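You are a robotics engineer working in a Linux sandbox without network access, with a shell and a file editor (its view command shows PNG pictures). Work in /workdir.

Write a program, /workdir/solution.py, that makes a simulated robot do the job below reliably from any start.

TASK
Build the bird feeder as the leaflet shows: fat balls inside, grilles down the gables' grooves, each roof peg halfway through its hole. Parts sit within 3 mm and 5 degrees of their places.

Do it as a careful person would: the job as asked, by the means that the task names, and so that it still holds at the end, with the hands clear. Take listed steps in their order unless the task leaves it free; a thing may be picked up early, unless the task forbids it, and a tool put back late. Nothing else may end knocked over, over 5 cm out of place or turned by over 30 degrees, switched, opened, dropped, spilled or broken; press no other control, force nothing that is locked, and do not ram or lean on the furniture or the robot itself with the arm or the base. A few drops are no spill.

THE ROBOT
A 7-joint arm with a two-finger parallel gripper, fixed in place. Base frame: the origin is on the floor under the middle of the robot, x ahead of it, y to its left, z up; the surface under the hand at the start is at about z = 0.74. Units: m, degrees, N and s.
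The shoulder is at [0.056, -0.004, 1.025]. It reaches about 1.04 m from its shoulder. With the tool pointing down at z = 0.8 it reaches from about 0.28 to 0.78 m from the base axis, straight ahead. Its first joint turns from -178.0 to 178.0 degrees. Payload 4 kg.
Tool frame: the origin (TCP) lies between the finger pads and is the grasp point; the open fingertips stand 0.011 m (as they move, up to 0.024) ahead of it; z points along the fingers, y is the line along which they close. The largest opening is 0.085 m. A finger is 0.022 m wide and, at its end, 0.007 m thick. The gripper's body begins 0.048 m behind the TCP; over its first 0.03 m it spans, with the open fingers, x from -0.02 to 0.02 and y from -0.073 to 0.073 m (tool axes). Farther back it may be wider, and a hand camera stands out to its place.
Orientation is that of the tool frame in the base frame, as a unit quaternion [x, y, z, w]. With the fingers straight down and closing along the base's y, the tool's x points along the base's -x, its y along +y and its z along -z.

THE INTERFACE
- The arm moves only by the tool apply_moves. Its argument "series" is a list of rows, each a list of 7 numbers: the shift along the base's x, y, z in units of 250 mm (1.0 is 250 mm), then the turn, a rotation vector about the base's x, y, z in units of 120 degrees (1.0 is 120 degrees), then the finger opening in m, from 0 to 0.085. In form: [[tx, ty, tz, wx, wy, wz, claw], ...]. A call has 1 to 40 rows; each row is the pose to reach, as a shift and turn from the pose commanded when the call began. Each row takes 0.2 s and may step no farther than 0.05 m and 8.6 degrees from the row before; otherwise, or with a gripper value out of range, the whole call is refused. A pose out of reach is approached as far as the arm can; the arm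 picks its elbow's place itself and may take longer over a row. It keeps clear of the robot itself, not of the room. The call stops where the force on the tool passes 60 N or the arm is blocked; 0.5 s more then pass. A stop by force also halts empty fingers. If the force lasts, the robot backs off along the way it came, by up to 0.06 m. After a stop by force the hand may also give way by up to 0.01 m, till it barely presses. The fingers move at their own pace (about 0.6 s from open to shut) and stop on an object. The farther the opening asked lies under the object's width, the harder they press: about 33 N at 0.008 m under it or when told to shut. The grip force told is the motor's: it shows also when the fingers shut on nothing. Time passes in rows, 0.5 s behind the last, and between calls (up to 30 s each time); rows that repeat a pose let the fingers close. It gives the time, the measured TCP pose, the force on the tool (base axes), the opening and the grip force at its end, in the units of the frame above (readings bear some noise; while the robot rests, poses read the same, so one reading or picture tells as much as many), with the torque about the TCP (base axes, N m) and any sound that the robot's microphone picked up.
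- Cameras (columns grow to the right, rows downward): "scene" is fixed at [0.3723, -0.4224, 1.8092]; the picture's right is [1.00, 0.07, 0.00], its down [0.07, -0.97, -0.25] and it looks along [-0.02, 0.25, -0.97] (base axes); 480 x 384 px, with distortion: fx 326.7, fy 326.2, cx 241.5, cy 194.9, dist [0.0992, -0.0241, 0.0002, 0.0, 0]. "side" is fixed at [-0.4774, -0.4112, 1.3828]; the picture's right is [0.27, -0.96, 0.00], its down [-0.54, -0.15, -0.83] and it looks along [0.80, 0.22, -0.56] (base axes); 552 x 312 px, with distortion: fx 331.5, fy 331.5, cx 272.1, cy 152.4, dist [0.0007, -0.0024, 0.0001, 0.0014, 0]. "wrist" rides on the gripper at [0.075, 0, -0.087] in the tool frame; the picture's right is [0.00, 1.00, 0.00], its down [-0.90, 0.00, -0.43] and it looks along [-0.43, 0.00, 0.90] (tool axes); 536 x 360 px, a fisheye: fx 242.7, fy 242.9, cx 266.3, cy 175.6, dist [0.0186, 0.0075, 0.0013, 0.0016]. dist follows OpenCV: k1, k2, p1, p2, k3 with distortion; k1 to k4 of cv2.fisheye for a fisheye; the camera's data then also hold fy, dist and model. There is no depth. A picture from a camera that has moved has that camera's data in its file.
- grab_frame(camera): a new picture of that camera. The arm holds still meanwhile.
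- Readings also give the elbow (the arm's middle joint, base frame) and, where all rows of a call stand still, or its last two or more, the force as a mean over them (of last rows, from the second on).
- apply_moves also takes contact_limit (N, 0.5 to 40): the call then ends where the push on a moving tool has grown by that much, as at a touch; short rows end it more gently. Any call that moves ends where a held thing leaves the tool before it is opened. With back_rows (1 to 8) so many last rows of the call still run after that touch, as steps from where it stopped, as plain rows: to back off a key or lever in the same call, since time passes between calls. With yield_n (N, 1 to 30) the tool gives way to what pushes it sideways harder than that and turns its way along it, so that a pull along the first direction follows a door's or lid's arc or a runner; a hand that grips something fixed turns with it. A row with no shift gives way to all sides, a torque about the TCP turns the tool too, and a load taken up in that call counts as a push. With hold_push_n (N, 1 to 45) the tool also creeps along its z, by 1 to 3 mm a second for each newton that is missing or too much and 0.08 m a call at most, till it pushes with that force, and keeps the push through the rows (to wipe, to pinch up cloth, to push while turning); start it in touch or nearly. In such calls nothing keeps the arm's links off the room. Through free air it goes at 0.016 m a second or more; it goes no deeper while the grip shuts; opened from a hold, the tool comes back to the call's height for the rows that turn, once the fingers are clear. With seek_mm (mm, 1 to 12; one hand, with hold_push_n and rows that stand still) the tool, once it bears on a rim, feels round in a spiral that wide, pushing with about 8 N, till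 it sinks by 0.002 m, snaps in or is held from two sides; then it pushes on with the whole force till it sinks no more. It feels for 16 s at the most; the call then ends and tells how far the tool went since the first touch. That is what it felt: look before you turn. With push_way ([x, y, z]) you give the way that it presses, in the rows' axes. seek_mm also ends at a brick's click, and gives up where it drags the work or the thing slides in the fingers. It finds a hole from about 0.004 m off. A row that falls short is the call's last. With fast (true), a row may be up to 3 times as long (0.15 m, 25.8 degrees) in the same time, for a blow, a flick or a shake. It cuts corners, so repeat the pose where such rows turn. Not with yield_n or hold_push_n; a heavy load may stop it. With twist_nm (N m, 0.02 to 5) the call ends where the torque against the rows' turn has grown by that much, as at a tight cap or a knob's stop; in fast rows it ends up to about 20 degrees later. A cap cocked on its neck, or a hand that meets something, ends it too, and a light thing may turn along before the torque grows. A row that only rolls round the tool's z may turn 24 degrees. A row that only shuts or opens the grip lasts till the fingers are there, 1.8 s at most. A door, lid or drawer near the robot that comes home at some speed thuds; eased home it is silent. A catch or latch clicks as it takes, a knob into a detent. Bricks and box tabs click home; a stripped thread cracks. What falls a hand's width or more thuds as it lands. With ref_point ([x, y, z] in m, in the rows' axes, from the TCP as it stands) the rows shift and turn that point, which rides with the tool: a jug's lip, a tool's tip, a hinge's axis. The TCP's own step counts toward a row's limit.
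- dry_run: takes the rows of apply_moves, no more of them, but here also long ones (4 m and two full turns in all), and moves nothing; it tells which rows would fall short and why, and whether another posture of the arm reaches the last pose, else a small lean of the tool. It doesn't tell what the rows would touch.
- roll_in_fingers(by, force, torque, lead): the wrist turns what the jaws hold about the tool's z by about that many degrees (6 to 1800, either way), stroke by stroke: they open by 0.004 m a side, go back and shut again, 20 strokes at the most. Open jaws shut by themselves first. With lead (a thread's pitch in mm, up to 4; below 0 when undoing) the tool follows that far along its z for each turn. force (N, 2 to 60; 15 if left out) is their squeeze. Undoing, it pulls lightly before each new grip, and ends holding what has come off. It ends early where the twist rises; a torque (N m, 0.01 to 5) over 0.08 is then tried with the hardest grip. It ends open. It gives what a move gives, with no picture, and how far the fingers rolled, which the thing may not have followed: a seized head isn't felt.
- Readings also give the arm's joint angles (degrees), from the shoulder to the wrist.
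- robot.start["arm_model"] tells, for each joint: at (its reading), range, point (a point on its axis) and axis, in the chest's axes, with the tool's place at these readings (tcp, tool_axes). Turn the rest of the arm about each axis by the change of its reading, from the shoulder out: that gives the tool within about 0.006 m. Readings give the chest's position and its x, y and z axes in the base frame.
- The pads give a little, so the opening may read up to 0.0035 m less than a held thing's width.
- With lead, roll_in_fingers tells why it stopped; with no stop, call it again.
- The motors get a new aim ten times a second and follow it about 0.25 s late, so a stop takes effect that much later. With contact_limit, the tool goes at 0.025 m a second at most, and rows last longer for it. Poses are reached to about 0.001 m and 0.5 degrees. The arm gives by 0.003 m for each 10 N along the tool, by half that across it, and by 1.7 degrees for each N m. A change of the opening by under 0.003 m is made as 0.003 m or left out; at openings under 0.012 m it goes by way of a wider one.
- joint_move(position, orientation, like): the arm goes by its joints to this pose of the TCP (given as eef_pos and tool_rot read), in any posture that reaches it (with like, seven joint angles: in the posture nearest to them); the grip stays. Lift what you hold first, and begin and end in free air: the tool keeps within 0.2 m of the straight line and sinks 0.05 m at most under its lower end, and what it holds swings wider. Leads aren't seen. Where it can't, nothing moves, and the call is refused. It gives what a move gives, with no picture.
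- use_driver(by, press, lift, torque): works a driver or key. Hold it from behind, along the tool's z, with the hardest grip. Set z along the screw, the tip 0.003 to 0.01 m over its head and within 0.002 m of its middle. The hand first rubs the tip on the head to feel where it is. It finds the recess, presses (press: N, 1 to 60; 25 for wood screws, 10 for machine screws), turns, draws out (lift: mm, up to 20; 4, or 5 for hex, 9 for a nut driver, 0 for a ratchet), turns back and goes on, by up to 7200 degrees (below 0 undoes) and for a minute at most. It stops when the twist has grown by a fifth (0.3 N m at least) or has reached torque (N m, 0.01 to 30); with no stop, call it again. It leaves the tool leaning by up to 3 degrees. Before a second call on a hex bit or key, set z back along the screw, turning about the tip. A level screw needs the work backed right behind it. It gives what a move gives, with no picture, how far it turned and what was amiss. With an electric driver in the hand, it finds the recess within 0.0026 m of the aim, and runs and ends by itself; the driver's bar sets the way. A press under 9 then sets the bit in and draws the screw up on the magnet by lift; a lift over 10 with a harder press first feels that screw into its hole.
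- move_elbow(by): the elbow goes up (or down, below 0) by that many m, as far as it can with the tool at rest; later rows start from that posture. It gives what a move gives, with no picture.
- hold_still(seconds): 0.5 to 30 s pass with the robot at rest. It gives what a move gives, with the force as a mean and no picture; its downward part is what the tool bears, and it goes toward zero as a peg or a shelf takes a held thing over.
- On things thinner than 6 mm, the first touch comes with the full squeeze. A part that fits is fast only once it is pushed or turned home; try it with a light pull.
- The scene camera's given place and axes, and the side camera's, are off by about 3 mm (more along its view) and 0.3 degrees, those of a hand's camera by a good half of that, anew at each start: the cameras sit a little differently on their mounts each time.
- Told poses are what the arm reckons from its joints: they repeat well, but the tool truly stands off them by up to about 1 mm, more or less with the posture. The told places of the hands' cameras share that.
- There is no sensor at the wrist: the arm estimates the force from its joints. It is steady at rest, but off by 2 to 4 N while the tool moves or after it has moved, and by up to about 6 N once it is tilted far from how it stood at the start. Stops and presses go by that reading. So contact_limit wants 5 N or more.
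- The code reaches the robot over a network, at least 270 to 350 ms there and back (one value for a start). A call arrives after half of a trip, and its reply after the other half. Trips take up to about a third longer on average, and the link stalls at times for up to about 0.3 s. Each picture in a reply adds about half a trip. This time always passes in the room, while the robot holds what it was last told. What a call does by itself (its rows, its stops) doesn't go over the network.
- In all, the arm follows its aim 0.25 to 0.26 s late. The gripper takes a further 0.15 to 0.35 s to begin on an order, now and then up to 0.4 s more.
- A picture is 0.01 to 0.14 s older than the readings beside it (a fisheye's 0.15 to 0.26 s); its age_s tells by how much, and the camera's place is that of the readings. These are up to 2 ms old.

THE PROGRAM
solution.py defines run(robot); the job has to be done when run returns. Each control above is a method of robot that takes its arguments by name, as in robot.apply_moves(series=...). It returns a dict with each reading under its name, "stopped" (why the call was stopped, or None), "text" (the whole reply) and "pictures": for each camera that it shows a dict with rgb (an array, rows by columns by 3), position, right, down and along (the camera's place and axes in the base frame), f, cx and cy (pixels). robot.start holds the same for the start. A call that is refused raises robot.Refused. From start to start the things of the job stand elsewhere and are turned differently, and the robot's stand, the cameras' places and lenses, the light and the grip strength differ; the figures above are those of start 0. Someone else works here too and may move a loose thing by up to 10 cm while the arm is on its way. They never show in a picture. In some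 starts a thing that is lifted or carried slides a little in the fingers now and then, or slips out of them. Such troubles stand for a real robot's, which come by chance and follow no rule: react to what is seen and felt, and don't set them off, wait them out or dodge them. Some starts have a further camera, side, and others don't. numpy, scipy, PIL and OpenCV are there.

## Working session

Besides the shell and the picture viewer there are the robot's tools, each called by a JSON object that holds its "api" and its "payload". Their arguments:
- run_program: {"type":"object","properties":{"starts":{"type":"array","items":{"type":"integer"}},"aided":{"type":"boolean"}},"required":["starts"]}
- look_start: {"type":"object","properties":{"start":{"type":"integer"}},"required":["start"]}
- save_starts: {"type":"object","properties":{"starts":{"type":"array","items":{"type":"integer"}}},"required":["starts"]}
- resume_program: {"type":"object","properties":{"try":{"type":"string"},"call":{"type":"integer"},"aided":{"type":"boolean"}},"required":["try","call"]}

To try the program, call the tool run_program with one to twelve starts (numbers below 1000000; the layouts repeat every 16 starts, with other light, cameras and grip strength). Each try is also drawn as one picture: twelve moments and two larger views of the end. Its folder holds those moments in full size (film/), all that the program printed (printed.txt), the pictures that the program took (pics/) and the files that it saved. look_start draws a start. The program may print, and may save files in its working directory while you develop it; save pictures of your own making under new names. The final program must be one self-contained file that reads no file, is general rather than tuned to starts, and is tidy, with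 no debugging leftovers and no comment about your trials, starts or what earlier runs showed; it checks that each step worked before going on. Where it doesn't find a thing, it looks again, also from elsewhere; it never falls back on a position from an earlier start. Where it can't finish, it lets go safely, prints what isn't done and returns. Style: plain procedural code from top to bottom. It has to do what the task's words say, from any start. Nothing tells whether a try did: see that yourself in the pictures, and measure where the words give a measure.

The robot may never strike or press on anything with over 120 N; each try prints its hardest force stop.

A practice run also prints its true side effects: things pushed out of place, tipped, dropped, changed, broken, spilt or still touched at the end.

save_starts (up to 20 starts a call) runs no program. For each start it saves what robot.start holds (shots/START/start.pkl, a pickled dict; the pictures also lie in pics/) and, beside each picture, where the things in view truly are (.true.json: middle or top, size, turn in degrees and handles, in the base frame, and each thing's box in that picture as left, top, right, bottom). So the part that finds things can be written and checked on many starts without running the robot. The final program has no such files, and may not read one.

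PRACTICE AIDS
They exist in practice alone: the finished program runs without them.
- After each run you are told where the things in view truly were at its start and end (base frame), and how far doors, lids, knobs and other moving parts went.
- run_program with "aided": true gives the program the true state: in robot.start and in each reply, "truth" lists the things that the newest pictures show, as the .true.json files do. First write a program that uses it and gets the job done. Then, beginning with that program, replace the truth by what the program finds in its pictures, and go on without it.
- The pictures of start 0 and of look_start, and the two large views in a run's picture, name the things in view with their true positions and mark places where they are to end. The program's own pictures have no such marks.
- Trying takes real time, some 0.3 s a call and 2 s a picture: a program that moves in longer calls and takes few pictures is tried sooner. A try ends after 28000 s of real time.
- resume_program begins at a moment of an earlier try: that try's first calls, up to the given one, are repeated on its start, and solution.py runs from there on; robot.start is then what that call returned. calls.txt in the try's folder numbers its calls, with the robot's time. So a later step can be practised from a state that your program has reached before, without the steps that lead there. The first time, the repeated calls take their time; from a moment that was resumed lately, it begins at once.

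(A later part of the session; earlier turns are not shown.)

```bash
cd /workdir; cat src/d_motion.py src/e_find.py
```

```text
# ---------------------------------------------------------------- moving the arm

SHOULDER, UPPER_ARM, FOREARM, WRIST = np.array([60.0, 0.0, 1025.0]), 420.8, 314.3, 309.5
FELL_SHORT = "the arm fell short"
PARKED = shift(0, -170, 270) @ facing(270)
LEAFLET_STAND = np.vstack([rectangle(-190, 350, 122, 400, TABLE), rectangle(-190, 350, 270, 400, 235)])
ROOM = [box(-405, 900, -265, 400, -100, TABLE), box(-370, 370, -225, 115, TABLE, BOARD), LEAFLET_STAND,
        apply(shift(-490) @ turn(z=13.9), box(-200, 0, -1100, 600, -100, 900))]


class Trouble(Exception):
    """A step didn't go as planned."""


def angles_of(T):
    """The heading, lean and roll of a tool pose; the heading runs through the turns that the wrist can make."""
    pointing = T[:3, 2]
    axis = np.cross(-Z, pointing)
    swing = axis / (norm(axis) + 1e-9) * np.degrees(np.arccos(np.clip(-pointing[2], -1, 1)))
    heading = bearing(-(turn(*-swing) @ T)[:3, 0])
    wrist = T[:3, 3] - WRIST * pointing
    inward = 270 + wrap(bearing(apply(inv(S.bench), SHOULDER) - wrist) - 270)
    roll, lean, _ = apply(turn(z=-heading), swing)
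    return np.array([inward + wrap(heading - inward), -lean, roll])


def posture(T, reach=716):
    """The joint angles that reach a tool pose with the elbow up, or None if it's too near a limit."""
    B = S.bench @ T
    wrist = B[:3, 3] - WRIST * B[:3, 2] - SHOULDER
    span = norm(wrist)
    if not 250 < span < reach:
        return None
    elbow = np.degrees(np.arccos((span ** 2 - UPPER_ARM ** 2 - FOREARM ** 2) / (2 * UPPER_ARM * FOREARM)))
    shoulder = np.degrees(np.arccos(wrist[2] / span)
                          - np.arccos((UPPER_ARM ** 2 + span ** 2 - FOREARM ** 2) / (2 * UPPER_ARM * span)))
    hand = (turn(z=bearing(wrist)) @ turn(y=shoulder + elbow))[:3, :3].T @ B[:3, :3]
    twist, bend = bearing(hand[:, 2]), np.degrees(np.arccos(np.clip(hand[2, 2], -1, 1)))
    spin = wrap(180 - bearing((-hand[2, 0], hand[2, 1])))
    if not 12 < bend < 112 or abs(twist) > max(85, 45 + bend) or abs(spin) > 165:
        return None
    return [bearing(wrist), shoulder, 0.0, elbow, -twist, bend, spin]


def read(reply):
    base = shift(*1000 * np.array(reply["eef_pos"]))
    base[:3, :3] = Rotation.from_quat(reply["tool_rot"]).as_matrix()
    S.reply, S.tool, S.width = reply, inv(S.bench) @ base, 1000 * reply["width"]


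def pose_along(steps, T):
    """The pose on a chain of steps that lies nearest to T."""
    poses = [nudge(A, difference(A, B) * share) for A, B in zip(steps, steps[1:])
             for share in np.linspace(0, 1, 2 + int(8 * norm(difference(A, B))))]
    return min(poses, key=lambda P: norm(difference(P, T)))


def move(*targets, opening=None, pace=40.0, rest=0, give=8.0, **options):
    """Goes straight from pose to pose, so many mm a row. Gives None, or why it stopped short.

    S.aim follows the commanded pose; give is how far the arm may be pressed off it."""
    S.opening = S.opening if opening is None else float(np.clip(opening, 0, 85))
    steps = [S.aim]
    for target in targets or [S.aim]:
        start, way = steps[-1], difference(steps[-1], target)
        count = int(max(1, np.ceil(norm(way[:3]) / pace), np.ceil(norm(way[3:]) / min(8, pace / 4))))
        steps += [nudge(start, way * k / count) for k in range(1, count + 1)]
    steps += steps[-1:] * rest
    for first in range(0, len(steps) - 1, 20):
        chain = [S.aim] + steps[first + 1:first + 21]
        rows = [difference(S.bench @ S.aim, S.bench @ T) / (250, 250, 250, 120, 120, 120) for T in chain[1:]]
        read(S.robot.apply_moves(series=[row.tolist() + [S.opening / 1000] for row in rows], **options))
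        error = difference(chain[-1], S.tool)
        if S.reply["stopped"] and "contact_limit" in options and norm(S.reply["ft_force"]) < 45:
            S.aim = pose_along(chain, S.tool)
        elif S.reply["stopped"] or norm(error) > 8:
            note('   short', error, p6(chain[-1])[:3], angles_of(chain[-1]), S.reply['joint angles'], p6(S.tool)[:3], angles_of(S.tool), S.reply['text'][-260:].replace('\n', ' '))
            S.aim = S.tool
        else:
            if norm(error) > min(give, 4): note('   off aim', error, give)
            S.aim = chain[-1] if norm(error) < give else S.tool
            continue
        return S.reply["stopped"] or FELL_SHORT
    return None


def swing_to(T):
    """Goes by the joints to a pose in free air, and so into the usual posture."""
    goal = S.bench @ T
    read(S.robot.joint_move(position=(goal[:3, 3] / 1000).tolist(), like=[float(q) for q in posture(T)],
                            orientation=Rotation.from_matrix(goal[:3, :3]).as_quat().tolist()))
    S.aim = T


def surroundings(but=None):
    """Everything on the bench that the hand must keep clear of."""
    solids = ROOM + S.racks + S.unexplored
    for part in S.parts:
        if part.pose is not None and part is not S.held and part is not but:
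            solids = solids + placed(part.pose, part.kind.hulls)
    return obstacle_set(solids)


def carried_solids():
    return hand_solids(S.width) + (placed(S.grip, S.held.kind.hulls) if S.held else [])


def routes(A, B, obstacles):
    """Ways from A to B that keep their distance from everything, the lowest and shortest first."""
    solids, start, end = carried_solids(), angles_of(A), angles_of(B)
    length = max(norm(B[:3, 3] - A[:3, 3]), 2.5 * norm(end - start), 1.0)
    first, last = (min(15.0, clearance(T, solids, obstacles) - 1.5) for T in (A, B))
    detours = product((0, 20, 45, 75, 110, 150, 200), (0, -50, -100, -160, 50), (0.35, 0.1, 0.0), (0, 1))
    detours = sorted(detours, key=lambda d: 1.5 * d[0] + max(-d[1], 3 * d[1]) - 20 * d[2] + 70 * d[3])
    for unchecked, (up, aside, slope, upright) in product((0, 0.25), detours):
        rise = np.array([0, aside, up])
        height = max(norm(rise), 2.5 * upright * norm([start[1:], end[1:]], axis=1).max())
        corners = np.array([(0, 0), (slope, 1), (1 - slope, 1), (1, 0)])
        stations = [(a + (b - a) * k / count, k == count) for a, b in zip(corners, corners[1:])
                    for count in [int(np.ceil(norm((b - a) * (length, height)) / 18))] for k in range(1, count + 1)]
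        path = []
        for k, ((share, lift), corner) in enumerate(stations):
            angles = (start + share * (end - start)) * (1 - upright * lift * np.array([0, 1, 1]))
            T = shift(*A[:3, 3] + share * (B - A)[:3, 3] + lift * rise) @ facing(*angles)
            gap = clearance(T, solids, obstacles) if posture(T, 728) or k < unchecked * len(stations) else -np.inf
            if gap < min(15.0, min(first + share * length / 4, last + (1 - share) * length / 4) + lift * abs(aside) / 4):
                break
            path += [T] * int(corner or k % 2 or gap < 25) + [T] * int(corner and gap < 25)
        else:
            yield path


def risen(T, obstacles):
    """A pose itself or, if it reaches in among other things, the nearest free one straight above it."""
    solids = carried_solids()
    if clearance(T, solids, obstacles) > 0.5:
        return T
    return next((P for up in range(10, 140, 10) for P in [shift(z=up) @ T] if clearance(P, solids, obstacles) > 12), T)


def travel(target, opening=None):
    """Takes the hand and what it holds to a pose, clear of everything. Where the arm falls short, it goes another way."""
    obstacles = surroundings()
    if target is not PARKED and not any(routes(risen(S.aim, obstacles), risen(target, obstacles), obstacles)):
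        travel(PARKED)
    for skipped in (0, 4, 14):
        A, B = risen(S.aim, obstacles), risen(target, obstacles)
        paths = list(islice(routes(A, B, obstacles), skipped + 1))
        if not paths:
            note('   no way', p6(A)[:3], angles_of(A), p6(B)[:3], angles_of(B), bool(posture(A)), bool(posture(B)), clearance(A, carried_solids(), obstacles), clearance(B, carried_solids(), obstacles))
            raise Trouble("no free way")
        stopped = move(*[A, A] * (A is not S.aim), *paths[-1], *[B, target] * (B is not target), opening=opening, give=2.0)
        if stopped != FELL_SHORT:
            break
    if stopped:
        raise Trouble(stopped)


def look(camera="wrist"):
    return make_view(S.robot.grab_frame(camera=camera)["pictures"][camera], S.width)


def look_at(point, distance, heading=270, lean=0, roll=0, blockers=()):
    """A wrist picture of a point, from about so far beyond the fingers, as near that way as the arm can stand."""
    obstacles, solids = surroundings(), carried_solids()
    changes = product((0, 40, 90), (0, -25, 25, -50, 50), (0, -12, 12, -25, 25, -38, 38), (0, -12, 12, -25, 25))
    changes = sorted(changes, key=lambda c: norm(np.multiply(c, (0.4, 0.6, 1, 1))))
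    poses = (T for screens, (farther, *change) in product((list(blockers), []), changes)
             for T in [shift(*point) @ facing(*np.add((heading, lean, roll), change)) @ shift(-35, 0, -distance - farther)]
             if posture(T) and not hidden(np.array([point]), (T @ MOUNT)[:3, 3], screens, 2)[0]
             and clearance(T, solids, obstacles) > 16)
    for T in islice(poses, 8):
        if any(routes(risen(S.aim, obstacles), T, obstacles)):
            travel(T)
            if abs(S.reply["joint angles"][2]) > 25:
                before = S.reply["joint angles"][:3]
                read(S.robot.move_elbow(by=0.2))
                note('   elbow', before, S.reply["joint angles"][:3], difference(S.aim, S.tool), S.reply['text'][:60].replace('\n', ' '))
            return look()
    raise Trouble("no place to look from")


# ---------------------------------------------------------------- finding things

OVERVIEW = [((-60, -90, -10), 200, 180, 0), ((-280, -60, -10), 200, 180, 10), ((-270, -130, -10), 200, 270, -15),
            ((-250, -20, -10), 200, 300, -25), ((0, -170, -10), 170, 270, 0), ((300, -150, -10), 190, 270, 0),
            ((330, -60, -10), 190, 360, 0)]
FLOOR_VIEWS = [((60, 0, 0), 100, 360, 0), ((-40, 0, 0), 100, 360, 15), ((0, 0, 0), 90, 270, -25),
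               ((-70, 0, 0), 90, 180, -5), ((50, 0, 0), 110, 180, 30)]
UNEXPLORED = [box(-400, -190, -260, 115, BOARD, 140), box(-400, 560, -260, 115, BOARD, 45)]
NARROW = (2.5, 1.7, 1.2, 0.9, 0.9)


def part_of(kind):
    return Record(kind=kind, pose=None, seat=None, home=None, slot=None, looks=0, last_seen=None, tried=[], doubted=[])


def blockers(part):
    """The planes of all that may hide a part."""
    planes = [planes_of(points) for points in S.racks]
    for other in S.parts:
        pose = S.tool @ S.grip if other is S.held else other.pose
        if other is not part and pose is not None:
            planes += moved_planes(pose, other.kind.hull_planes)
    return planes


def plainest(kind, T):
    """The same pose of a round part, without any turn about its own round axis."""
    if not kind.round_about:
        return T
    x, z = T[:3, 0] if kind.round_about == "x" else X, T[:3, 2] if kind.round_about == "z" else Z
    y = np.cross(z, x) / norm(np.cross(z, x))
    plain = T.copy()
    plain[:3, :3] = np.c_[x, y, np.cross(x, y)] if kind.round_about == "x" else np.c_[np.cross(y, z), y, z]
    return plain


def settled(kind, T):
    """The nearest pose in which a part rests level on one of its supports."""
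    steepest = abs(T[2, :3]).argmax()
    T = nudge(T, np.r_[0, 0, 0, np.degrees(np.cross(T[:3, steepest] * np.sign(T[2, steepest]), Z))])
    return shift(z=min(np.subtract(kind.levels, apply(T, kind.shape.points)[:, 2].min()), key=abs)) @ T


def grounded(kind, T):
    """A measured pose, raised so that the part doesn't sink into the table, the board or the floor that it lies on."""
    x, y, z = apply(T, kind.shape.points).T
    ground = np.select([(abs(x) < 158) & (abs(y) < 78), (abs(x) < 368) & (abs(y + 55) < 168)], [0, BOARD], TABLE)
    sunk = ground - z
    return shift(z=max(sunk[sunk < 4].max(initial=0), 0)) @ T


def middle_of(part):
    return apply(part.pose, part.kind.shape.points.mean(axis=0))


def slack_of(kind, T):
    """How far a first guess of a pose may be off."""
    return kind.slack if abs(T[2, 2]) > 0.998 or "z" in kind.round_about else (6, 6, 6, 7, 7, 7)


def guesses_for(kind, views, others, near):
    """First guesses of where a part lies, each with how its score compares to the best one's."""
    alike = [points for other in others if other.kind.colour == kind.colour for points in placed(other.pose, other.kind.hulls)]
    lists = [likely_places(kind, views, [] if kind is GABLE else alike, S.searches > 0)]
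    if near is not None and kind is not BALL:
        lists.append(fallen_places(kind, views, alike, near))
    return [(score / places[0][0], T) for places in lists for score, T in places]


def overlap(kind, T, others, solids=()):
    """The share of a part's core at T that lies in other parts or in solids. Pockets in the floor are left free."""
    taken, points = [planes_of(points) for points in solids], apply(T, kind.shape.points)
    for other in others:
        grow = -6 if other is S.floor else 4 * (other.kind.colour == kind.colour)
        taken += [planes - (0, 0, 0, grow) for planes in moved_planes(other.pose, other.kind.hull_planes)]
    return max([(depth_in(planes, (points + points.mean(axis=0)) / 2) > 0).mean() for planes in taken], default=0)


def identify(kind, views, near=None, enough=0.36):
    """Gives a pose to as many missing parts of a kind as the views show. Round near, one may lie in any attitude."""
    for part in [part for part in S.parts if part.kind is kind and part.pose is None]:
        others = [other for other in S.parts if other.pose is not None and other is not S.held]
        barred, found = S.racks + [LEAFLET_STAND, box(kind.reach, 900, -300, 400, -100, 200)], []
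        for score, guess in guesses_for(kind, views, others, near):
            close = sorted([view for view in views if project(view, guess[:3, 3])[1]],
                           key=lambda view: norm(camera_of(view)[:3, 3] - guess[:3, 3]))[:4]
            pose, support = best_fit(kind, guess, close, blockers(part), slack_of(kind, guess), tries=6, twins=kind.twins)
            possible = overlap(kind, pose, others, barred) < 0.2 and apply(pose, kind.shape.points)[:, 2].min() > TABLE - 8
            note('   candidate', kind.name, p6(pose), round(score, 2), round(support, 2), possible)
            score /= 1 if near is None else 1 + (norm((pose[:3, 3] - near)[:2]) / 220) ** 2
            score *= 0.3 ** sum(norm((pose - doubted)[:3, 3]) < 15 for doubted in part.doubted)
            if possible and support > enough:
                found.append((support * np.sqrt(score), plainest(kind, pose)))
        if not found:
            return
        part.pose = max(found, key=lambda entry: entry[0])[1]
        note('found', kind.name, p6(part.pose), off(kind, part.pose))


def set_bench(T):
    """Moves the bench frame to the level pose nearest to T."""
    level = shift(*T[:2, 3]) @ turn(z=bearing(T[:3, 0]))
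    S.bench, S.aim, S.tool = S.bench @ level, inv(level) @ S.aim, inv(level) @ S.tool


def find_floor():
    """Takes the hand over the feeder's floor and puts the bench frame there."""
    views = [make_view(picture, S.width) for picture in S.robot.start["pictures"].values()]
    for attempt in range(4):
        set_bench(floor_guesses(views)[0] if attempt == 0 else inv(S.bench) @ shift(z=776) @ floor_guesses(views)[0])
        over = shift(0, -120, 250) @ facing(270)
        lifted = shift(z=max(0, 250 - S.aim[2, 3])) @ S.aim
        if posture(over) and not move(lifted, shift(*over[:3, 3] - lifted[:3, 3]) @ lifted):
            swing_to(over)
            view = look()
            S.white = board_white(view, np.eye(4))
            if S.white is not None:
                pose, support = fit(FLOOR, np.eye(4), [view], (15, 15, 4, 0.1, 0.1, 4),
                                    widths=(12, 9, 7, 5, 3.5, 2.5, 1.7, 1.2, 0.9))
                note('floor', p6(pose), support)
                if support > 0.5:
                    set_bench(pose)
                    return view
        S.bench, S.aim = shift(z=776), inv(shift(z=776)) @ S.bench @ S.aim
        move(shift(y=(120, -240, 120, 0)[attempt], z=40) @ S.aim)
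        views = [look(), look("scene")]
    raise Trouble("the feeder's floor wasn't found")


def survey():
    """Looks over the whole bench, learns how the wrist camera sits and finds the parts."""
    views = [find_floor()] + [look_at(*entry) for entry in OVERVIEW + FLOOR_VIEWS]
    S.floor.pose = S.floor_measured = calibrate(FLOOR, np.eye(4), views)
    note('calibrated', p6(S.floor.pose), p6(S.mount_error))
    for kind in (ROOF, GABLE, GRILLE, PERCH, BALL, PEG, SEED_CUP, NUT_CUP):
        identify(kind, views[:1 + len(OVERVIEW)])
        if missing(kind):
            search(kind)
        for part in S.parts:
            if part.kind is kind and part.pose is not None:
                part.slot = settled(kind, part.pose)
                S.racks += placed(part.slot, kind.rack)
    S.unexplored = []


def missing(kind):
    return sum(part.kind is kind and part.pose is None for part in S.parts)


def search(kind, near=None):
    """Looks for missing parts of a kind: first round a place, if one is given, then over the whole bench."""
    before = missing(kind)
    rounds = [[((near[0], near[1], -10), 190, heading, 0) for heading in (180, 270, 360)]] if near is not None else []
    rounds += [OVERVIEW, [((x, y, -10), 190, heading, lean) for x, y, heading, lean in (
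        (330, 20, 180, 0), (400, -150, 300, 0), (100, -180, 200, 0), (0, 60, 270, 0), (-150, -190, 340, 0),
        (-330, -180, 200, 0), (-340, 40, 270, -10), (-340, 40, 180, 0))]]
    for places, enough in zip(rounds, (0.52, 0.45, 0.36)[-len(rounds):]):
        S.searches += 1
        identify(kind, [look_at(*entry) for entry in places], near, enough)
        if missing(kind) < before:
            return


def locate(part, expected=None):
    """Measures a part from two sides. It counts as level, or as expected, unless it clearly isn't."""
    kind, others = part.kind, blockers(part)
    sides = np.add(kind.sides, ((0, 0), (20, 0), (-20, 8))[part.looks % 3])
    sides, part.looks = sorted(sides, key=lambda side: abs(side[0] - angles_of(S.aim)[0])), part.looks + 1
    distance = 60 + 0.4 * np.ptp(kind.shape.points, axis=0).max()
    views = [look_at(middle_of(part), distance, *side, blockers=others) for side in sides]
    slack, twins = (slack_of(kind, part.pose), kind.twins) if expected is None else (np.minimum(kind.slack, 2.5), ())
    pose = best_fit(kind, part.pose, views, others, slack, twins=twins)[0]
    pose, support = fit(kind, pose, views, np.add(slack, 0.02), pose, others, NARROW)
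    expected = settled(kind, plainest(kind, pose)) if expected is None else expected
    plain, nearly = fit(kind, expected, views, (1.5, 1.5, 1, 0.05, 0.05, 1), None, others, NARROW)
    note('   loose', p6(pose), round(support, 2), 'plain', round(nearly, 2))
    if nearly > 0.88 * support:
        pose, support = plain, nearly
    latest = fit(kind, pose, views[-1:], (1, 1, 1, 0.3, 0.3, 0.3), None, others, NARROW)[1]
    note('located', kind.name, p6(pose), round(support, 2), round(latest, 2), off(kind, pose))
    alike = [other for other in S.parts if other.kind is kind and other is not part and other.seat is not None]
    if support < 0.38 or latest < 0.25 or overlap(kind, pose, alike) > 0.2:
        lose(part, f"the {kind.name} isn't where it was")
    pose = pose if part.seat is not None else grounded(kind, pose)
    part.pose = grooves_forward(pose, views, others) if kind is GABLE else plainest(kind, pose)
    return views


def lose(part, why):
    """Gives up a part's pose, so that it is looked for anew."""
    part.doubted.append(part.pose)
    part.pose, part.seat, part.last_seen = None, None, part.pose[:3, 3]
    raise Trouble(why)
```

```bash
cd /workdir; cat src/f_handle.py
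```

```text
# ---------------------------------------------------------------- taking and fitting parts

FINGER_ROOM = np.array(list(product((-14, 0, 14), (-50, -40, 40, 50), (-25, -10, 5))))
SPOTS = sorted(product(range(-315, 330, 45), (-190, -135), (BOARD,)), key=lambda spot: abs(spot[0] + 60))
SPOTS += [(x, 0, 0) for x in (0, 45, -45)]
PECKS = np.array([0.35 * np.sqrt(k) * np.array([np.cos(2.4 * k), np.sin(2.4 * k)]) for k in range(18)])


def standing_gables():
    gables = [part for part in S.parts if part.kind is GABLE and part.seat is not None]
    return sorted(gables, key=lambda gable: gable.seat[0, 3])


def seat_pose(kind, seat):
    """Where a seat is now: on the floor, between the gables or in one of them."""
    gables = standing_gables()
    if kind is PEG:
        gable = gables[int(seat[0, 3] > 0)]
        return gable.pose @ inv(gable.seat) @ seat
    if kind in (GRILLE, ROOF):
        height = 100 if kind is GRILLE else 142
        left, right = (apply(inv(S.floor.pose) @ gable.pose, height * Z) for gable in gables)
        return S.floor.pose @ shift(*(left + right) / 2 - height * Z) @ turn(z=bearing(right - left)) @ seat
    return S.floor.pose @ seat


def way_in(kind, seat):
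    """For the last stretch: where the hand leaves the part, the way it goes there and where it waits before."""
    pose = seat_pose(kind, seat)
    way = pose[:3, 0] if kind is PEG else -S.floor.pose[:3, 2]
    end = shift(*-kind.short * way) @ pose
    wait = -23 * way + 22 * Z if kind is PEG else (-0.35 * seat[0, 3] * (kind is BALL), 0, kind.entry + 24)
    return end, way, shift(*wait) @ end


def tilt_of(T):
    return np.degrees(np.arccos(np.clip(-T[2, 2], -1, 1)))


def best_spin(kind, pose, hold, opening, lifts, obstacles, extra=lambda T: 0, margin=1.0):
    """Of the equal ways to lay a hold on a part, the handiest one that keeps clear: its cost and its spin."""
    solids, best = hand_solids(opening), (np.inf, None)
    tools = [pose @ spin @ hold for spin in kind.spins]
    options = [(0.35 * tilt_of(T) + 0.02 * abs(angles_of(T)[0] - 270), T, spin)
               for T, spin in zip(tools, kind.spins) if tilt_of(T) < 66 and posture(T)]
    for cost, T, spin in sorted(options, key=lambda option: option[0]):
        if cost > best[0]:
            break
        path = [T, T @ shift(z=-20), T @ shift(z=-45)] + [shift(*lift) @ T for lift in lifts]
        gap = clearance(T, solids, obstacles)
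        if gap > margin and all(posture(P) and posture(shift(y=8) @ P) for P in path):
            gap = min([gap] + [clearance(P, solids, obstacles) for P in path[1:]])
            cost += 3 * max(0, 7 - gap) + 40 * max(0, 1 - gap) + extra(T)
            if gap > margin and cost < best[0]:
                best = cost, spin
    return best


def best_landing(kind, seat, hold, obstacles):
    """The cost and spin of the handiest way to seat a part with this hold."""
    end, way, wait = way_in(kind, seat)
    lifts = [(wait - end)[:3, 3], -(kind.entry + 5) * way, -0.5 * kind.entry * way]
    return best_spin(kind, end, hold.tool, hold.width + 7, lifts, obstacles)


def ways_to_take(part, holds, obstacles, views, margin):
    """Those of some grasps by which the hand can take a part from a pose. One that has failed costs more."""
    def risk(T):
        failed = sum(np.exp(-(norm(turn_between(T, tried)) / 25) ** 2) for tried in part.tried)
        return 30 * failed + (60 * clutter(views, apply(T, FINGER_ROOM)) if part.kind is BALL and views else 0)

    plans = []
    for hold, gape in product(holds, (part.kind.gape, part.kind.gape / 2)):
        opening = min(85, hold.width + gape)
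        cost, spin = best_spin(part.kind, part.pose, hold.tool, opening, [35 * Z], obstacles, risk, margin)
        if spin is not None:
            plans.append(Record(cost=hold.cost + cost + 1.5 * (part.kind.gape - gape), hold=hold, spin=spin, opening=opening))
    return plans


def plan_grasp(part, seat, views):
    """The handiest grasp that both takes a part and sets it on a seat, or None."""
    obstacles = surroundings(part)
    plans = ways_to_take(part, part.kind.grasps, obstacles, views, 1.0)
    totals = [plan.cost + best_landing(part.kind, seat, plan.hold, obstacles)[0] for plan in plans]
    return plans[np.argmin(totals)] if min(totals, default=np.inf) < np.inf else None


def holding():
    return abs(S.width - S.hold.width) < 5 and S.width > 1.2 and S.reply["finger_force"] > 3


def take(part, plan):
    """Grips a part as planned and lifts it clear."""
    kind, others = part.kind, blockers(part)
    part.tried.append(part.pose @ plan.spin @ plan.hold.tool)
    travel(part.tried[-1] @ shift(z=-45), plan.opening)
    pose, support = fit(kind, part.pose, [look()], (0.7, 0.7, 0.5, 0.2, 0.2, 0.4), None, others, NARROW)
    note('last look', difference(part.pose, pose), round(support, 2), off(kind, pose))
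    if 0 < support < 0.3:
        part.tried.pop()
        raise Trouble(f"the {kind.name} has moved")
    tool = pose @ plan.spin @ plan.hold.tool
    if move(tool, pace=5, contact_limit=8) and norm((S.tool - tool)[:3, 3]) > 2.5:
        move(S.aim @ shift(z=-45), pace=10)
        raise Trouble(f"the hand met something on its way to the {kind.name}")
    move(opening=plan.hold.width - kind.squeeze)
    move(rest=1)
    S.held, S.hold, part.pose = part, plan.hold, pose @ plan.spin
    part.home = part.pose if part.seat is None else part.home
    S.grip = S.grip_taken = shift(*(inv(S.tool) @ tool)[:3, 3] * (1, 0, 1)) @ inv(plan.hold.tool)
    note('gripped', round(S.width, 1), S.reply['finger_force'], difference(S.tool, tool))
    if not holding():
        let_go(plan.opening)
        lose(part, f"the fingers missed the {kind.name}")
    part.tried, part.doubted, part.looks = [], [], 0
    rise, part.seat = 35 + (kind.entry if part.seat is not None else 0), None
    stopped = move(shift(z=rise) @ S.aim, pace=6)
    if stopped:
        raise Trouble(stopped)


def let_go(opening):
    """Opens the fingers and draws them off the part."""
    move(opening=opening)
    move(rest=1)
    S.held = None
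    move(S.aim @ shift(z=-20), S.aim @ shift(z=-45), pace=8)


def check_grip(view):
    """Measures how the held part sits in the fingers now. Gives whether it has slid or turned since the last look."""
    kind, tool, others = S.held.kind, tool_of(view), blockers(S.held)
    shown, whole = (len(visible_edges(kind, tool @ S.grip, view, screens)[0]) for screens in (others, []))
    if shown < 0.7 * whole:
        note('   unseen', kind.name, shown, whole)
        return False
    pose, support = fit(kind, tool @ S.grip_taken, [view], np.add(kind.play, 0.01), tool, others, NARROW)
    slid, better = best_fit(kind, tool @ S.grip, [view], others, kind.sliding, tool, 14) if kind.sliding else (pose, 0)
    note('grip', difference(S.grip_taken, inv(tool) @ pose), round(support, 2), difference(S.grip_taken, inv(tool) @ slid), round(better, 2), off(kind, pose))
    if better > 1.15 * support + 0.03:
        pose, support, S.grip_taken = slid, better, inv(tool) @ slid
    if not holding() or (kind.sliding and support < 0.25):
        raise Trouble(f"the {kind.name} isn't in the fingers as it was")
    before, S.grip = S.grip, inv(tool) @ pose
    change = difference(before, S.grip)
    return norm(change[:3]) > 3 or norm(change[3:]) > 2.5


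def swung(angle):
    """The grip of a grille that has swung by so much between the finger pads."""
    return shift(z=11) @ turn(y=angle) @ shift(z=-11) @ S.grip_taken


def swing_seen(view):
    """How far the grille has swung, told by where a gable's green begins beyond its lower corner."""
    angles = np.arange(-8, 12, 0.25)
    corners = np.array([apply(tool_of(view) @ swung(angle), (84, 0, -40)) for angle in angles])
    green = sample(colour_map(view, "green"), project(view, corners)[0][None])[0]
    note('   swing', angles[np.argmax(np.r_[green[:-1] > 0.5, True])], ''.join(str(int(9 * g)) for g in green[::2]))
    return angles[np.argmax(np.r_[green[:-1] > 0.5, True])]


def measure_swing(level):
    """The camera sees a held grille only edge on, so its corner is shown against the top of a gable."""
    gable = max(standing_gables(), key=lambda gable: (inv(level) @ gable.pose)[0, 3])
    hover = shift(*apply(gable.pose, (-4, 0, 175)) - apply(level, (84, 0, -40))) @ level
    for _ in range(4):
        travel(hover @ inv(S.grip))
        angle = swing_seen(look())
        S.grip = S.grip_taken = swung(angle)
        note('   swung', difference(inv(GRILLE.grasps[0].tool), S.grip), off(GRILLE, S.tool @ S.grip))
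        if not holding() or tilt_of(level @ inv(S.grip)) > 22:
            break
        if abs(angle) < 3.5:
            return
    raise Trouble("the grille isn't in the fingers as it was")


def floor_now(views):
    """The floor's pose as the views show it, or as it was if they show too little of it."""
    others = [planes - (0, 0, 0, 3) for planes in blockers(S.floor)]
    samples = sum(len(visible_edges(FLOOR, S.floor_measured, view, others)[0]) for view in views)
    if samples < 60:
        return S.floor.pose
    pose, support = fit(FLOOR, S.floor_measured, views, (0.8, 0.8, 0.3, 0.04, 0.04, 0.3), None, others, (3.5,) + NARROW)
    note('site', difference(S.floor_measured, pose), round(support, 2), samples)
    if support > 0.4:
        return pose
    pose, better = best_fit(FLOOR, pose, views, others, (25, 25, 0.3, 0.04, 0.04, 6), tries=20)
    note('   site again', difference(S.floor_measured, pose), round(better, 2))
    if samples < 150 or better < max(0.5, 1.5 * support):
        return S.floor.pose
    S.floor_measured = pose
    return pose


def check_site(views):
    """Measures the floor and the standing gables afresh; what is fitted already goes along with the floor."""
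    S.floor.pose = floor_now(views)
    for part in S.parts:
        if part.seat is not None:
            part.pose = S.floor.pose @ part.seat
    for gable in standing_gables():
        pose, support = fit(GABLE, gable.pose, views, (0.6, 0.6, 0.4, 0.05, 0.15, 0.4), gable.pose, blockers(gable), NARROW)
        note('   gable', difference(gable.pose, pose), round(support, 2))
        if support > 0.3:
            gable.pose = pose


def line_up(target, tip, way):
    """Brings the tool to a pose so closely that the tip, given in the tool's frame, is on its line."""
    stopped = move(target, pace=4, contact_limit=8)
    for _ in range(4):
        miss, twist = apply(target, tip) - apply(S.tool, tip), turn_between(S.tool, target) @ way
        miss, twist = miss - (miss @ way) * way, twist * (abs(twist) > 0.2) * (S.held.kind in (PERCH, GRILLE, ROOF))
        if stopped or (norm(miss) < 0.35 and not twist):
            break
        stopped = move(nudge(S.aim, 0.7 * np.r_[miss, twist * way]))
    return stopped


def first_steps(kind, end, way, camera):
    """The poses by which a part gets its first hold. A long part dips one corner in, wiggles it outward into its
    place and is then levelled. A peg leans its gable over a little and circles till that drops onto it."""
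    lead = kind.lead_in
    if kind is PEG:
        radii = np.sqrt(np.linspace(0, 1, 50)) * 1.7
        spiral = [(4, r * np.cos(15 * r), r * np.sin(15 * r)) for r in radii]
        return [end @ shift(depth - kind.entry, u, v) for depth, u, v in [(-2, 0, 0)] + spiral + [(4, 0, 0)]]
    if lead is None:
        return [shift(*-(kind.entry - depth) * way) @ end for depth in (-1.5, min(6, kind.entry - 1))]
    pivot = shift(*np.multiply(lead.corner, (np.sign(apply(inv(end), camera)[0]), 1, 1)))
    side = np.sign(pivot[0, 3])
    wiggles = [(out, lead.wiggle * (-1) ** k) for k, out in enumerate(np.linspace(-3.5, -1, 5)) if lead.wiggle]
    places = [(-lead.margin, 0, -2, lead.tilt)]
    places += [(out, across, lead.depth, lead.tilt) for out, across in [(-lead.margin, 0)] + wiggles + [(lead.push, 0)]]
    places += [(lead.push, 0, lead.depth, 0), (0, 0, lead.depth, 0)]
    return [end @ shift(side * out, across, kind.entry - depth) @ pivot @ turn(y=side * tilt) @ inv(pivot)
            for out, across, depth, tilt in places]


def gable_gives_way(view, seat):
    """Whether a peg pushes its gable over instead of going into it."""
    gable = standing_gables()[int(seat[0, 3] > 0)]
    pose = best_fit(GABLE, gable.pose, [view], blockers(gable), (0.4, 0.4, 0.3, 0.1, 2, 0.3))[0]
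    note('   gives', apply(inv(gable.pose) @ pose, 125 * Z) - 125 * Z, off(GABLE, pose))
    return apply(inv(gable.pose) @ pose, 125 * Z)[0] > 2.5


def advance(goal, way, beyond, pace, limit):
    """Goes along a way till the tool is so far beyond a goal, or meets something. Gives why it stopped short."""
    left = (goal - S.tool)[:3, 3] @ way + beyond
    return move(shift(*left * way) @ S.aim, pace=pace, contact_limit=limit) if left > 1 else None


def put(part, seat):
    """Carries the held part to its seat, feels it in and lets go."""
    kind = part.kind
    spin = best_landing(kind, seat, S.hold, surroundings())[1]
    if spin is None:
        raise Trouble(f"the {kind.name} can't be fitted as it is held")
    shifted, allowed = True, 0 if kind is PEG else 3
    for attempt, (u, v) in enumerate({"roof peg": 3 * PECKS[:10], "grille": PECKS[:7]}.get(kind.name, PECKS)):
        end, way, wait = way_in(kind, seat)
        if kind is GRILLE:
            measure_swing(end @ spin)
        if attempt == 0 or kind is GRILLE:
            travel(wait @ spin @ inv(S.grip))
            check_grip(look())
        if shifted or attempt % 5 == 0 or kind is GRILLE:
            move(shift(*-(kind.entry + 5) * way) @ end @ spin @ inv(S.grip), pace=5, contact_limit=8)
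            view = look()
            check_grip(view)
            check_site([view])
            end, way, _ = way_in(kind, seat)
        end, hold = end @ (shift(0, u, v) if kind is PEG else shift(u, v)), spin @ inv(S.grip)
        steps = [pose @ hold for pose in first_steps(kind, end, way, (end @ hold @ MOUNT)[:3, 3])]
        tip = apply(inv(hold), kind.tip)
        stopped = line_up(steps[0], tip, way)
        note('   lined', apply(inv(end) @ S.tool, tip) - kind.tip, turn_between(steps[0], S.tool))
        lag = shift(*(S.aim - steps[0])[:3, 3])
        stopped = stopped or move(*[lag @ step for step in steps[1:]], pace=1.5, contact_limit=8 if kind is PEG else 6)
        shifted = False
        if not stopped:
            view = look()
            shifted = swing_seen(view) > 3 if kind is GRILLE else check_grip(view)
            shifted = shifted or (kind is PEG and gable_gives_way(view, seat))
        if not (stopped or shifted):
            advance(end @ hold, way, -4, 3, 9) or advance(end @ hold, way, 8 if kind is PEG else 4, 1, 6)
        left = (end @ hold - S.tool)[:3, 3] @ way
        note('put', attempt, round(left, 2), apply(inv(end) @ S.tool, tip) - kind.tip, turn_between(end @ hold, S.tool), S.reply['ft_force'], bool(stopped), shifted)
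        if not holding():
            raise Trouble(f"the {kind.name} left the fingers")
        allowed += 4 * (left < kind.entry - 4 and kind is not PEG)
        if left < min(allowed, max(3, kind.entry - 4), 15) and not shifted:
            if kind is PEG:
                move(shift(*min(0, left + 1) * way) @ S.aim, pace=2)
            part.pose, part.seat, part.looks = plainest(kind, S.tool @ S.grip), seat, 0
            let_go(S.hold.width + 7)
            return
        move(shift(*-(kind.entry + 4 - left) * way) @ S.aim, pace=4)
    raise Trouble(f"the {kind.name} doesn't go in")


def put_back(part):
    """Sets the held part down where it lay before. A grille that has swung levels itself on the board."""
    hold = S.hold.tool if part.kind is GRILLE else inv(S.grip)
    spin = best_spin(part.kind, part.home, hold, min(85, S.hold.width + 7), [34 * Z], surroundings(),
                     lambda T: 0.2 * norm(turn_between(T, S.aim)))[1]
    part.pose = part.home if spin is None else part.home @ spin
    home = part.pose @ hold
    above = risen(shift(z=34) @ home, surroundings())
    travel(above)
    for u, v in 2 * PECKS[:14]:
        move(shift(u, v) @ above, pace=6)
        advance(home, -Z, 2, 2, 7)
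        if part.kind not in (GABLE, GRILLE) or (S.tool - home)[2, 3] < 8:
            break
    let_go(S.hold.width + part.kind.gape)


def free_stands(part, obstacles):
    """Free poses in which a part can be set down: in a rack of its kind, on the board or on the feeder's floor."""
    kind = part.kind
    slots = [other.slot for other in S.parts if other.kind is kind and other.slot is not None]
    for pose, slot, yaw in product(kind.in_rack, slots, (0, 180)):
        T = slot @ turn(z=yaw) @ pose
        if clearance(shift(z=4 if pose[2, 2] < 1 else 30) @ T, kind.hulls, obstacles) > 2:
            yield T
    for stand in kind.stands:
        points = apply(stand, kind.shape.points)
        centred = shift(*-(points.min(axis=0) + points.max(axis=0))[:2] / 2, 2 - points[:, 2].min()) @ stand
        poses = (shift(*spot) @ centred for spot in SPOTS)
        yield from islice((T for T in poses if clearance(shift(z=12) @ T, kind.hulls, obstacles) > 11), 5)


def plan_regrasp(part, seat, views):
    """How to take a part that lies awkwardly and where to set it down, so that a few more moves get it to its seat."""
    kind, obstacles = part.kind, surroundings(part)
    holds = kind.grasps + kind.regrasps
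    plans, stands = ways_to_take(part, holds, obstacles, views, -2.5), list(free_stands(part, obstacles))
    if not plans or not stands:
        return None, None
    landings = [[best_spin(kind, stand, hold.tool, min(85, hold.width + kind.gape), [40 * Z], obstacles) for hold in holds]
                for stand in stands]
    costs = np.array([[cost for cost, _ in row] for row in landings])
    to_seat = [best_landing(kind, seat, hold, obstacles)[0] for hold in kind.grasps]
    once_held = seating = np.r_[to_seat, np.full(len(kind.regrasps), np.inf)]
    for _ in range(3):
        from_stand = (costs + [hold.cost for hold in holds] + once_held).min(axis=1)
        by_stand = costs + from_stand[:, None] + 80
        once_held = np.minimum(seating, by_stand.min(axis=0))
    columns = [next(k for k, hold in enumerate(holds) if hold is plan.hold) for plan in plans]
    totals = by_stand[:, columns] + [plan.cost for plan in plans]
    row, choice = np.unravel_index(totals.argmin(), totals.shape)
    if totals.min() == np.inf:
        return None, None
    note('regrasp', round(totals.min()), len(plans), len(stands), len(holds))
    return plans[choice], stands[row] @ landings[row][columns[choice]][1]


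def set_aside(part, seat, views):
    """Moves a part that can't go straight to its seat to a better place."""
    plan, stand = plan_regrasp(part, seat, views)
    if plan is None and part.looks % 3 == 0:
        lose(part, f"there is no way to grip the {part.kind.name}")
    if plan is None:
        raise Trouble(f"there is no way to grip the {part.kind.name}")
    note('stand', p6(stand), plan.hold.width, round(plan.cost, 1), angles_of(part.pose @ plan.spin @ plan.hold.tool), angles_of(stand @ plan.hold.tool))
    take(part, plan)
    travel(shift(z=40) @ stand @ inv(S.grip))
    check_grip(look())
    part.home = stand
    put_back(part)


def misfit(part):
    """How far a part is off its seat, in mm and degrees. Ways in which its hole or grooves hold it count for less."""
    seat = seat_pose(PEG, part.seat) if part.kind is PEG else S.floor.pose @ part.seat
    free = {"roof peg": (1, 0.5, 0.3), "grille": (0.6, 1, 1)}.get(part.kind.name, 1)
    twins = [np.eye(4)] + [turn(z=180)] * (part.kind is not GABLE)
    angle = min(norm(turn_between(plainest(part.kind, seat @ twin), part.pose)) for twin in twins)
    return norm((seat - part.pose)[:3, 3] * free), angle


def push_peg(part):
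    """Pushes a started peg on with the shut fingers until it is halfway through its hole."""
    end = seat_pose(PEG, part.seat)
    tools = [end @ shift(-28 - 11, 0, fingertip(0) - 5) @ facing(heading) for heading in (0, 180)]
    tool = min([T for T in tools if posture(T)], key=lambda T: norm(turn_between(T, S.aim)))
    way = end[:3, 0]
    start = shift(*-28 * way) @ tool
    travel(shift(z=40) @ start, opening=0)
    move(rest=2)
    stopped = move(start, pace=5, contact_limit=8) or move(tool, pace=1.5, contact_limit=9, rest=2)
    note('pushed', difference(S.tool, tool), S.reply['ft_force'], bool(stopped))
    part.pose = plainest(PEG, shift(*(S.tool - tool)[:3, 3] @ way * way) @ end)
    move(shift(*-8 * way) @ S.aim, shift(*45 * Z - 8 * way) @ S.aim, pace=8)
```

```bash
cd /workdir; cat src/g_run.py; cat tail_droptest.py; cat lg.sh; cat dsum.py; cat summ.py
```

```text
# ---------------------------------------------------------------- the job

LAST_VIEWS = [((-110, 0, 60), 150, 330, 10), ((0, -60, 40), 150, 270, 25), ((110, 0, 60), 150, 200, 10),
              ((0, 60, 40), 170, 270, -25)]


def fitted_at(seat):
    return next((part for part in S.parts if part.seat is not None and np.allclose(part.seat, seat)), None)


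def splay(views):
    """How much farther apart than their feet the gables' tops stand. A grille that has missed a groove splays them."""
    poses = [best_fit(GABLE, gable.pose, views, blockers(gable), (0.4, 0.4, 0.3, 0.1, 2, 0.3))[0] for gable in standing_gables()]
    note('   splay', round(norm((poses[0] - poses[1]) @ (0, 0, 110, 1)) - 176, 1), [off(GABLE, P) for P in poses])
    return norm((poses[0] - poses[1]) @ (0, 0, 110, 1)) - 176


def sits_right(part, views):
    """Whether a fitted part that was just measured is in its place on the floor."""
    measured = part.pose
    check_site(views)
    part.pose = measured
    distance, angle = misfit(part)
    note('FITTED', part.kind.name, round(distance, 1), round(angle, 1), true_seat(part.kind, part.pose))
    return distance < 2.7 and angle < 4.5 and not (part.kind is GRILLE and splay(views) > 3.5)


def next_loose(kind, seat):
    """The loose part of a kind that lies nearest to a seat; one that has given trouble has to wait."""
    loose = [part for part in S.parts if part.kind is kind and part.seat is None]
    lost = [part for part in loose if part.pose is None and part.last_seen is not None]
    if lost or all(part.pose is None for part in loose):
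        search(kind, lost[0].last_seen if lost else None)
        S.unexplored = []
    found = [part for part in loose if part.pose is not None]
    if not found:
        raise Trouble(f"a {kind.name} wasn't found")
    return min(found, key=lambda part: (part.looks, norm((part.pose - seat)[:2, 3])))


def try_step(kind, seat):
    """Takes one step of the leaflet on from wherever it stands. Gives whether it is done."""
    part = fitted_at(seat) or next_loose(kind, seat)
    views = locate(part, None if part.seat is None else seat_pose(kind, seat))
    if part.seat is not None and sits_right(part, views):
        return True
    if part.seat is not None and part.looks == 1 and kind is not PEG:
        return False
    if part.seat is None or kind is not PEG:
        plan = plan_grasp(part, seat, views)
        if plan is None:
            set_aside(part, seat, views)
            return False
        note('plan', round(plan.cost, 1), angles_of(part.pose @ plan.spin @ plan.hold.tool), plan.opening)
        take(part, plan)
        put(part, seat)
    if kind is PEG:
        push_peg(part)
    return False


def recover():
    """After a trouble: lifts the hand clear, and sets down what it still holds or notes what it has lost."""
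    part = S.held
    if part and not holding():
        points = apply(S.tool @ S.grip, np.vstack(part.kind.hulls))
        S.unexplored = [np.vstack([points - 25 * Z, points * (1, 1, 0) + TABLE * Z])]
        S.held, part.pose, part.last_seen = None, None, points.mean(axis=0)
        move(opening=S.hold.width + part.kind.gape, rest=2)
    move(shift(z=np.clip(190 - S.aim[2, 3], 0, 50)) @ S.aim, pace=8, contact_limit=12)
    if S.held:
        put_back(part)
    elif abs(S.reply["joint angles"][2]) > 80:
        move(shift(z=PARKED[2, 3] - S.aim[2, 3]) @ S.aim)
        if S.aim[2, 3] > 210:
            swing_to(PARKED)


def do_step(kind, seat):
    trouble = None
    for _ in range(14):
        try:
            if trouble:
                recover()
            trouble = None
            if try_step(kind, seat):
                return
        except (Trouble, S.robot.Refused) as error:
            trouble = error
            note('TROUBLE', trouble)
    raise Trouble(trouble or f"a {kind.name} doesn't sit right")


def doubtful_steps():
    """Looks over the finished feeder. Gives the steps whose outer parts don't seem to be in their places any more."""
    views = [look_at(*entry) for entry in LAST_VIEWS]
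    check_site(views)
    doubtful = []
    for kind, seat in LEAFLET:
        if kind in (PERCH, SEED_CUP, NUT_CUP, PEG):
            part, expected = fitted_at(seat), seat_pose(kind, seat)
            pose, support = fit(kind, expected, views, (2, 2, 1, 0.3, 0.3, 1), None, blockers(part))
            note('LAST', kind.name, difference(expected, pose), round(support, 2), true_seat(kind, pose))
            if support < 0.4 or norm((pose - expected)[:3, 3]) > 2.5:
                doubtful.append((kind, seat))
    return doubtful


def clear_away():
    """Sets down whatever the hand still holds and takes the hand well away from the feeder."""
    try:
        recover()
        travel(PARKED, opening=85)
    except (Trouble, S.robot.Refused):
        if S.held:
            advance(shift(z=-300) @ S.aim, -Z, 0, 4, 6)
            let_go(S.hold.width + S.held.kind.gape)
        move(shift(z=80) @ S.aim, pace=8, contact_limit=12)


def run(robot):
    S.robot, S.bench, S.mount_error = robot, shift(z=776), np.eye(4)
    S.floor, S.held, S.racks, S.unexplored, S.searches = part_of(FLOOR), None, [], UNEXPLORED, 0
    S.parts = [S.floor] + [part_of(kind) for kind, _ in LEAFLET]
    read(robot.start)
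    S.aim, S.opening = S.tool, 85.0
    steps = LEAFLET[:]
    try:
        survey()
        for last_round in (False, True):
            while steps:
                checkpoint(*steps[0])
                do_step(*steps[0])
                steps.pop(0)
            steps = [] if last_round else doubtful_steps()
        print("The feeder is built.")
    except (Trouble, robot.Refused) as error:
        print(f"Stopped: {error}. Not done:", ", ".join(kind.name for kind, _ in steps) or "the last check")
    clear_away()

real_put = put
def put(part, seat):
    if TODO.pop(id(seat), None):
        kind = part.kind
        spin = best_landing(kind, seat, S.hold, surroundings())[1]
        target = way_in(kind, seat)[2] @ spin @ inv(S.grip)
        obstacles = surroundings()
        A = risen(S.aim, obstacles)
        path = [A] + next(routes(A, risen(target, obstacles), obstacles))
        k = RNG[0].integers(0, max(1, int(0.6 * len(path)))) * (RNG[0].random() < 0.55)
        keep = S.opening
        if k: move(*path[:k])
        move(path[k], opening=min(85, S.hold.width + 12), rest=2)
        note('DROP', kind.name, k, len(path), p6(S.tool)[:3])
        S.reply['finger_force'] = 0
        raise Trouble('forced drop')
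    real_put(part, seat)
TODO, RNG = {}, []
def real_run(robot):
    S.robot, S.bench, S.mount_error = robot, shift(z=776), np.eye(4)
    S.floor, S.held, S.racks, S.unexplored, S.searches = part_of(FLOOR), None, [], UNEXPLORED, 0
    S.parts = [S.floor] + [part_of(kind) for kind, _ in LEAFLET]
    read(robot.start)
    S.aim, S.opening = S.tool, 85.0
    RNG.append(np.random.default_rng(int(robot.start['pictures']['wrist']['rgb'].sum())))
    survey()
    order, drops = PLANS[RNG[0].integers(len(PLANS))]
    TODO.update({id(LEAFLET[k][1]): True for k in drops})
    for step in order:
        checkpoint(*LEAFLET[step])
        try:
            do_step(*LEAFLET[step])
        except Exception as e:
            note('FAILED', LEAFLET[step][0].name, repr(e) if isinstance(e, Trouble) else traceback.format_exc())
            if step < 2: break
            try: recover()
            except Exception: pass
    clear_away()
PLANS = [((0, 1, 5, 6, 7, 8, 9, 10, 11, 12), (7, 9, 10, 11, 12)), ((0, 1, 5, 6, 7, 8, 9, 10, 11, 13), (8, 9, 10, 11, 13))]
#!/bin/bash
# lg.sh RUN [extra patterns to drop]
grep -v "candidate\| found\| site\|\]  gable \[\|lined\|loose\|last look\|gripped\|^eef\|^tool\|^ft_\|^wid\|\]  stop ${2:+\\|$2}" $(ls -d /workdir/runs/$1 | tail -1)/log.txt | sed 's/\] vs truth/] vt/; s/ yaw [-0-9]* tilt/ t/g' | cut -c1-150
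import sys,glob,re,itertools
for d in sorted(glob.glob(f'/workdir/runs/{sys.argv[1]}')):
    L=open(d+'/log.txt').read().split('\n');steps=[]
    for l in L:
        if '=====' in l: steps.append([l.split(' ')[0]+l.split('===== ')[1].split(' [')[0].split()[-1],[]])
        elif steps:
            t=l.split('] ',1)[-1]
            if t.startswith('DROP'): steps[-1][1].append('DROP')
            elif t.startswith('TROUBLE') and 'forced' not in t: steps[-1][1].append(re.sub(r'the |roof peg|gable|grille|peanut cup|sunflower seed cup|fat ball|roof|perch','',t[8:]).strip()[:26])
            elif t.startswith('stand'): steps[-1][1].append('stand')
            elif t.startswith('found'): steps[-1][1].append('found(t%s)'%t.split('tilt')[-1].strip()[:4])
            elif t.startswith('FAILED'): steps[-1][1].append('FAILED'+('!!!' if 'Traceback' in t else ''))
    print(d[-3:],end=': ')
    for n,ev in steps:
        if ev: print(n,','.join(k+(f'x{c}' if c>1 else '') for k,g in itertools.groupby(ev) for c in [len(list(g))])[:230],end='\n     ')
    print()
import sys,glob,re,collections
for d in sorted(glob.glob(f'/workdir/runs/{sys.argv[1]}')):
    L=open(d+'/log.txt').read().split('\n');out=[];tr=collections.OrderedDict()
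    for l in L:
        if '=====' in l: out.append([l.split('===== ')[1].split(' [')[0].split()[-1][:2],0,''])
        elif '] put ' in l and out: out[-1][1]+=1
        elif 'TROUBLE' in l or '!!' in l or ']  short' in l:
            l=l[:l.index(' short')+6] if ']  short' in l else l
            k=(len(out),re.sub(r'\[.*?\]','',l.split('] ',1)[1])[:70]);tr.setdefault(k,[l.split(' ')[0],0]);tr[k][1]+=1
    print(d.split('/')[-1],'L%d'%(int(d.split('start')[-1])%16),' '.join(f'{a}{b}' for a,b,c in out),[l for l in L if 'END' in l][-1].split('END')[-1] if any('END' in l for l in L) else '')
    for (n,k),(w,c) in tr.items(): print('     ',n,w,k.replace('TROUBLE ',''),'x%d'%c)
```

```bash
cd /workdir; python dsum.py '028*' | cut -c1-260
```

```text
812: [28/13]gable stopped in row 6: held thi,found(t0)
     [198/59]cup DROP,found(t0)
     [248/73]grille DROP,found(t44),there is no way to gripx5,found(t44),hand met something on its ,isn't where it was,found(t44),hand met something on its ,isn't where it was,found(t44),hand met something on its ,isn't where it was,found(t44),hand m
     [530/182]grille hand met something on its ,found(t44),fingers missed,found(t44),hand met something on its ,isn't where it was,hand met something on its x2,found(t44),isn't where it was,found(t44),isn't where it was,found(t44),hand met something o
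     [1056/391]roof DROP,found(t0)
     [1107/405]peg DROP,found(t0)
     
813: [151/45]cup DROP,found(t0)
     [271/71]grille DROP,found(t10),there is no way to grip
     [350/95]grille there is no way to grip,isn't where it was,found(t0),there is no way to gripx3,found(t10),DROP,found(t84),standx2,isn't where it was,found(t90),standx4,isn't where it was,FAILED
     [572/162]roof DROP,found(t0)
     [623/176]peg DROP,found(t155),there is no way to grip
     
814: [141/45]cup DROP,found(t90),stand
     [239/71]grille DROP,found(t10)
     [314/93]grille DROP,found(t0)
     [369/108]roof DROP,a  wasn't foundx2,found(t51),isn't where it was,found(t51),isn't where it was,a  wasn't foundx9,FAILED
     [966/349]peg DROP,found(t0)
     
815: [271/70]cup DROP,found(t0),stopped in row 1: held thi,found(t0)
     [339/90]grille DROP,found(t90),there is no way to grip
     [402/107]grille there is no way to gripx2,found(t90),there is no way to gripx2,isn't where it was,found(t90),there is no way to gripx3,found(t90),there is no way to gripx3,found(t90),stand,isn't where it was,found(t86),stand,fingers missed,FAILED
     [526/153]roof DROP,found(t180),there is no way to gripx3,found(t180),there is no way to gripx3,found(t180),there is no way to gripx3,found(t180),there is no way to gripx3,found(t180),there is no way to grip,FAILED
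     [644/197]peg DROP,found(t0)
     
817: [180/46]cup DROP,found(t0)
     [267/68]grille DROP,found(t0)
     [343/90]grille DROP,found(t0)
     [399/105]roof DROP,found(t0)
     [449/119]peg DROP,found(t17)
     
818: [166/45]cup DROP,found(t0),isn't where it was,a  wasn't foundx5,found(t0),isn't where it was,a  wasn't foundx6,FAILED
     [748/278]grille DROP,found(t0)
     [809/295]grille DROP,found(t80),stand,arm fell shortx12,FAILED
     [911/308]roof arm fell shortx14,FAILED
     [970/308]peg arm fell shortx14,FAILED
     
821: [161/45]cup DROP,found(t0)
     [246/67]grille DROP,found(t0),arm fell short
     [324/89]grille DROP,found(t101),standx2
     [430/112]roof stopped in row 6: held thi,found(t0),DROP,found(t0)
     [501/132]peg DROP,found(t19)
     
822: [147/45]cup DROP,found(t35)
     [226/67]grille DROP,found(t71),there is no way to grip
     [287/84]grille stand,stopped in row 2: held thi,found(t74),stand,DROP,found(t94),standx2,hand met something on its ,stand,hand met something on its ,stand,hand met something on its ,there is no way to grip,stand,hand met something on its ,stand,
     [455/133]roof DROP,found(t19)
     [510/147]peg DROP,found(t0)
     
826: [156/45]cup DROP,found(t180),stand,no free way
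     [278/73]grille DROP,found(t10)
     [334/88]grille DROP,found(t0)
     [394/103]roof DROP,found(t0)
     [445/117]peg DROP,found(t0)
     
827: [166/47]cup DROP,found(t32)
     [245/69]grille DROP,found(t44),there is no way to grip,hand met something on its ,there is no way to grip,hand met something on its ,there is no way to grip,hand met something on its ,found(t44),isn't where it was,found(t44),hand met something o
     [600/198]grille hand met something on its x4,found(t44),fingers missed,hand met something on its x2,found(t44),isn't where it was,hand met something on its x5,found(t44),there is no way to grip,FAILED
     [1354/482]roof DROP,found(t53),isn't where it was,found(t53),isn't where it was,a  wasn't foundx2,found(t53),isn't where it was,a  wasn't foundx2,found(t53),there is no way to gripx3,found(t53),isn't where it was,found(t53),isn't where it was,fo
     [1805/653]peg DROP,found(t23),doesn't go in
     
```

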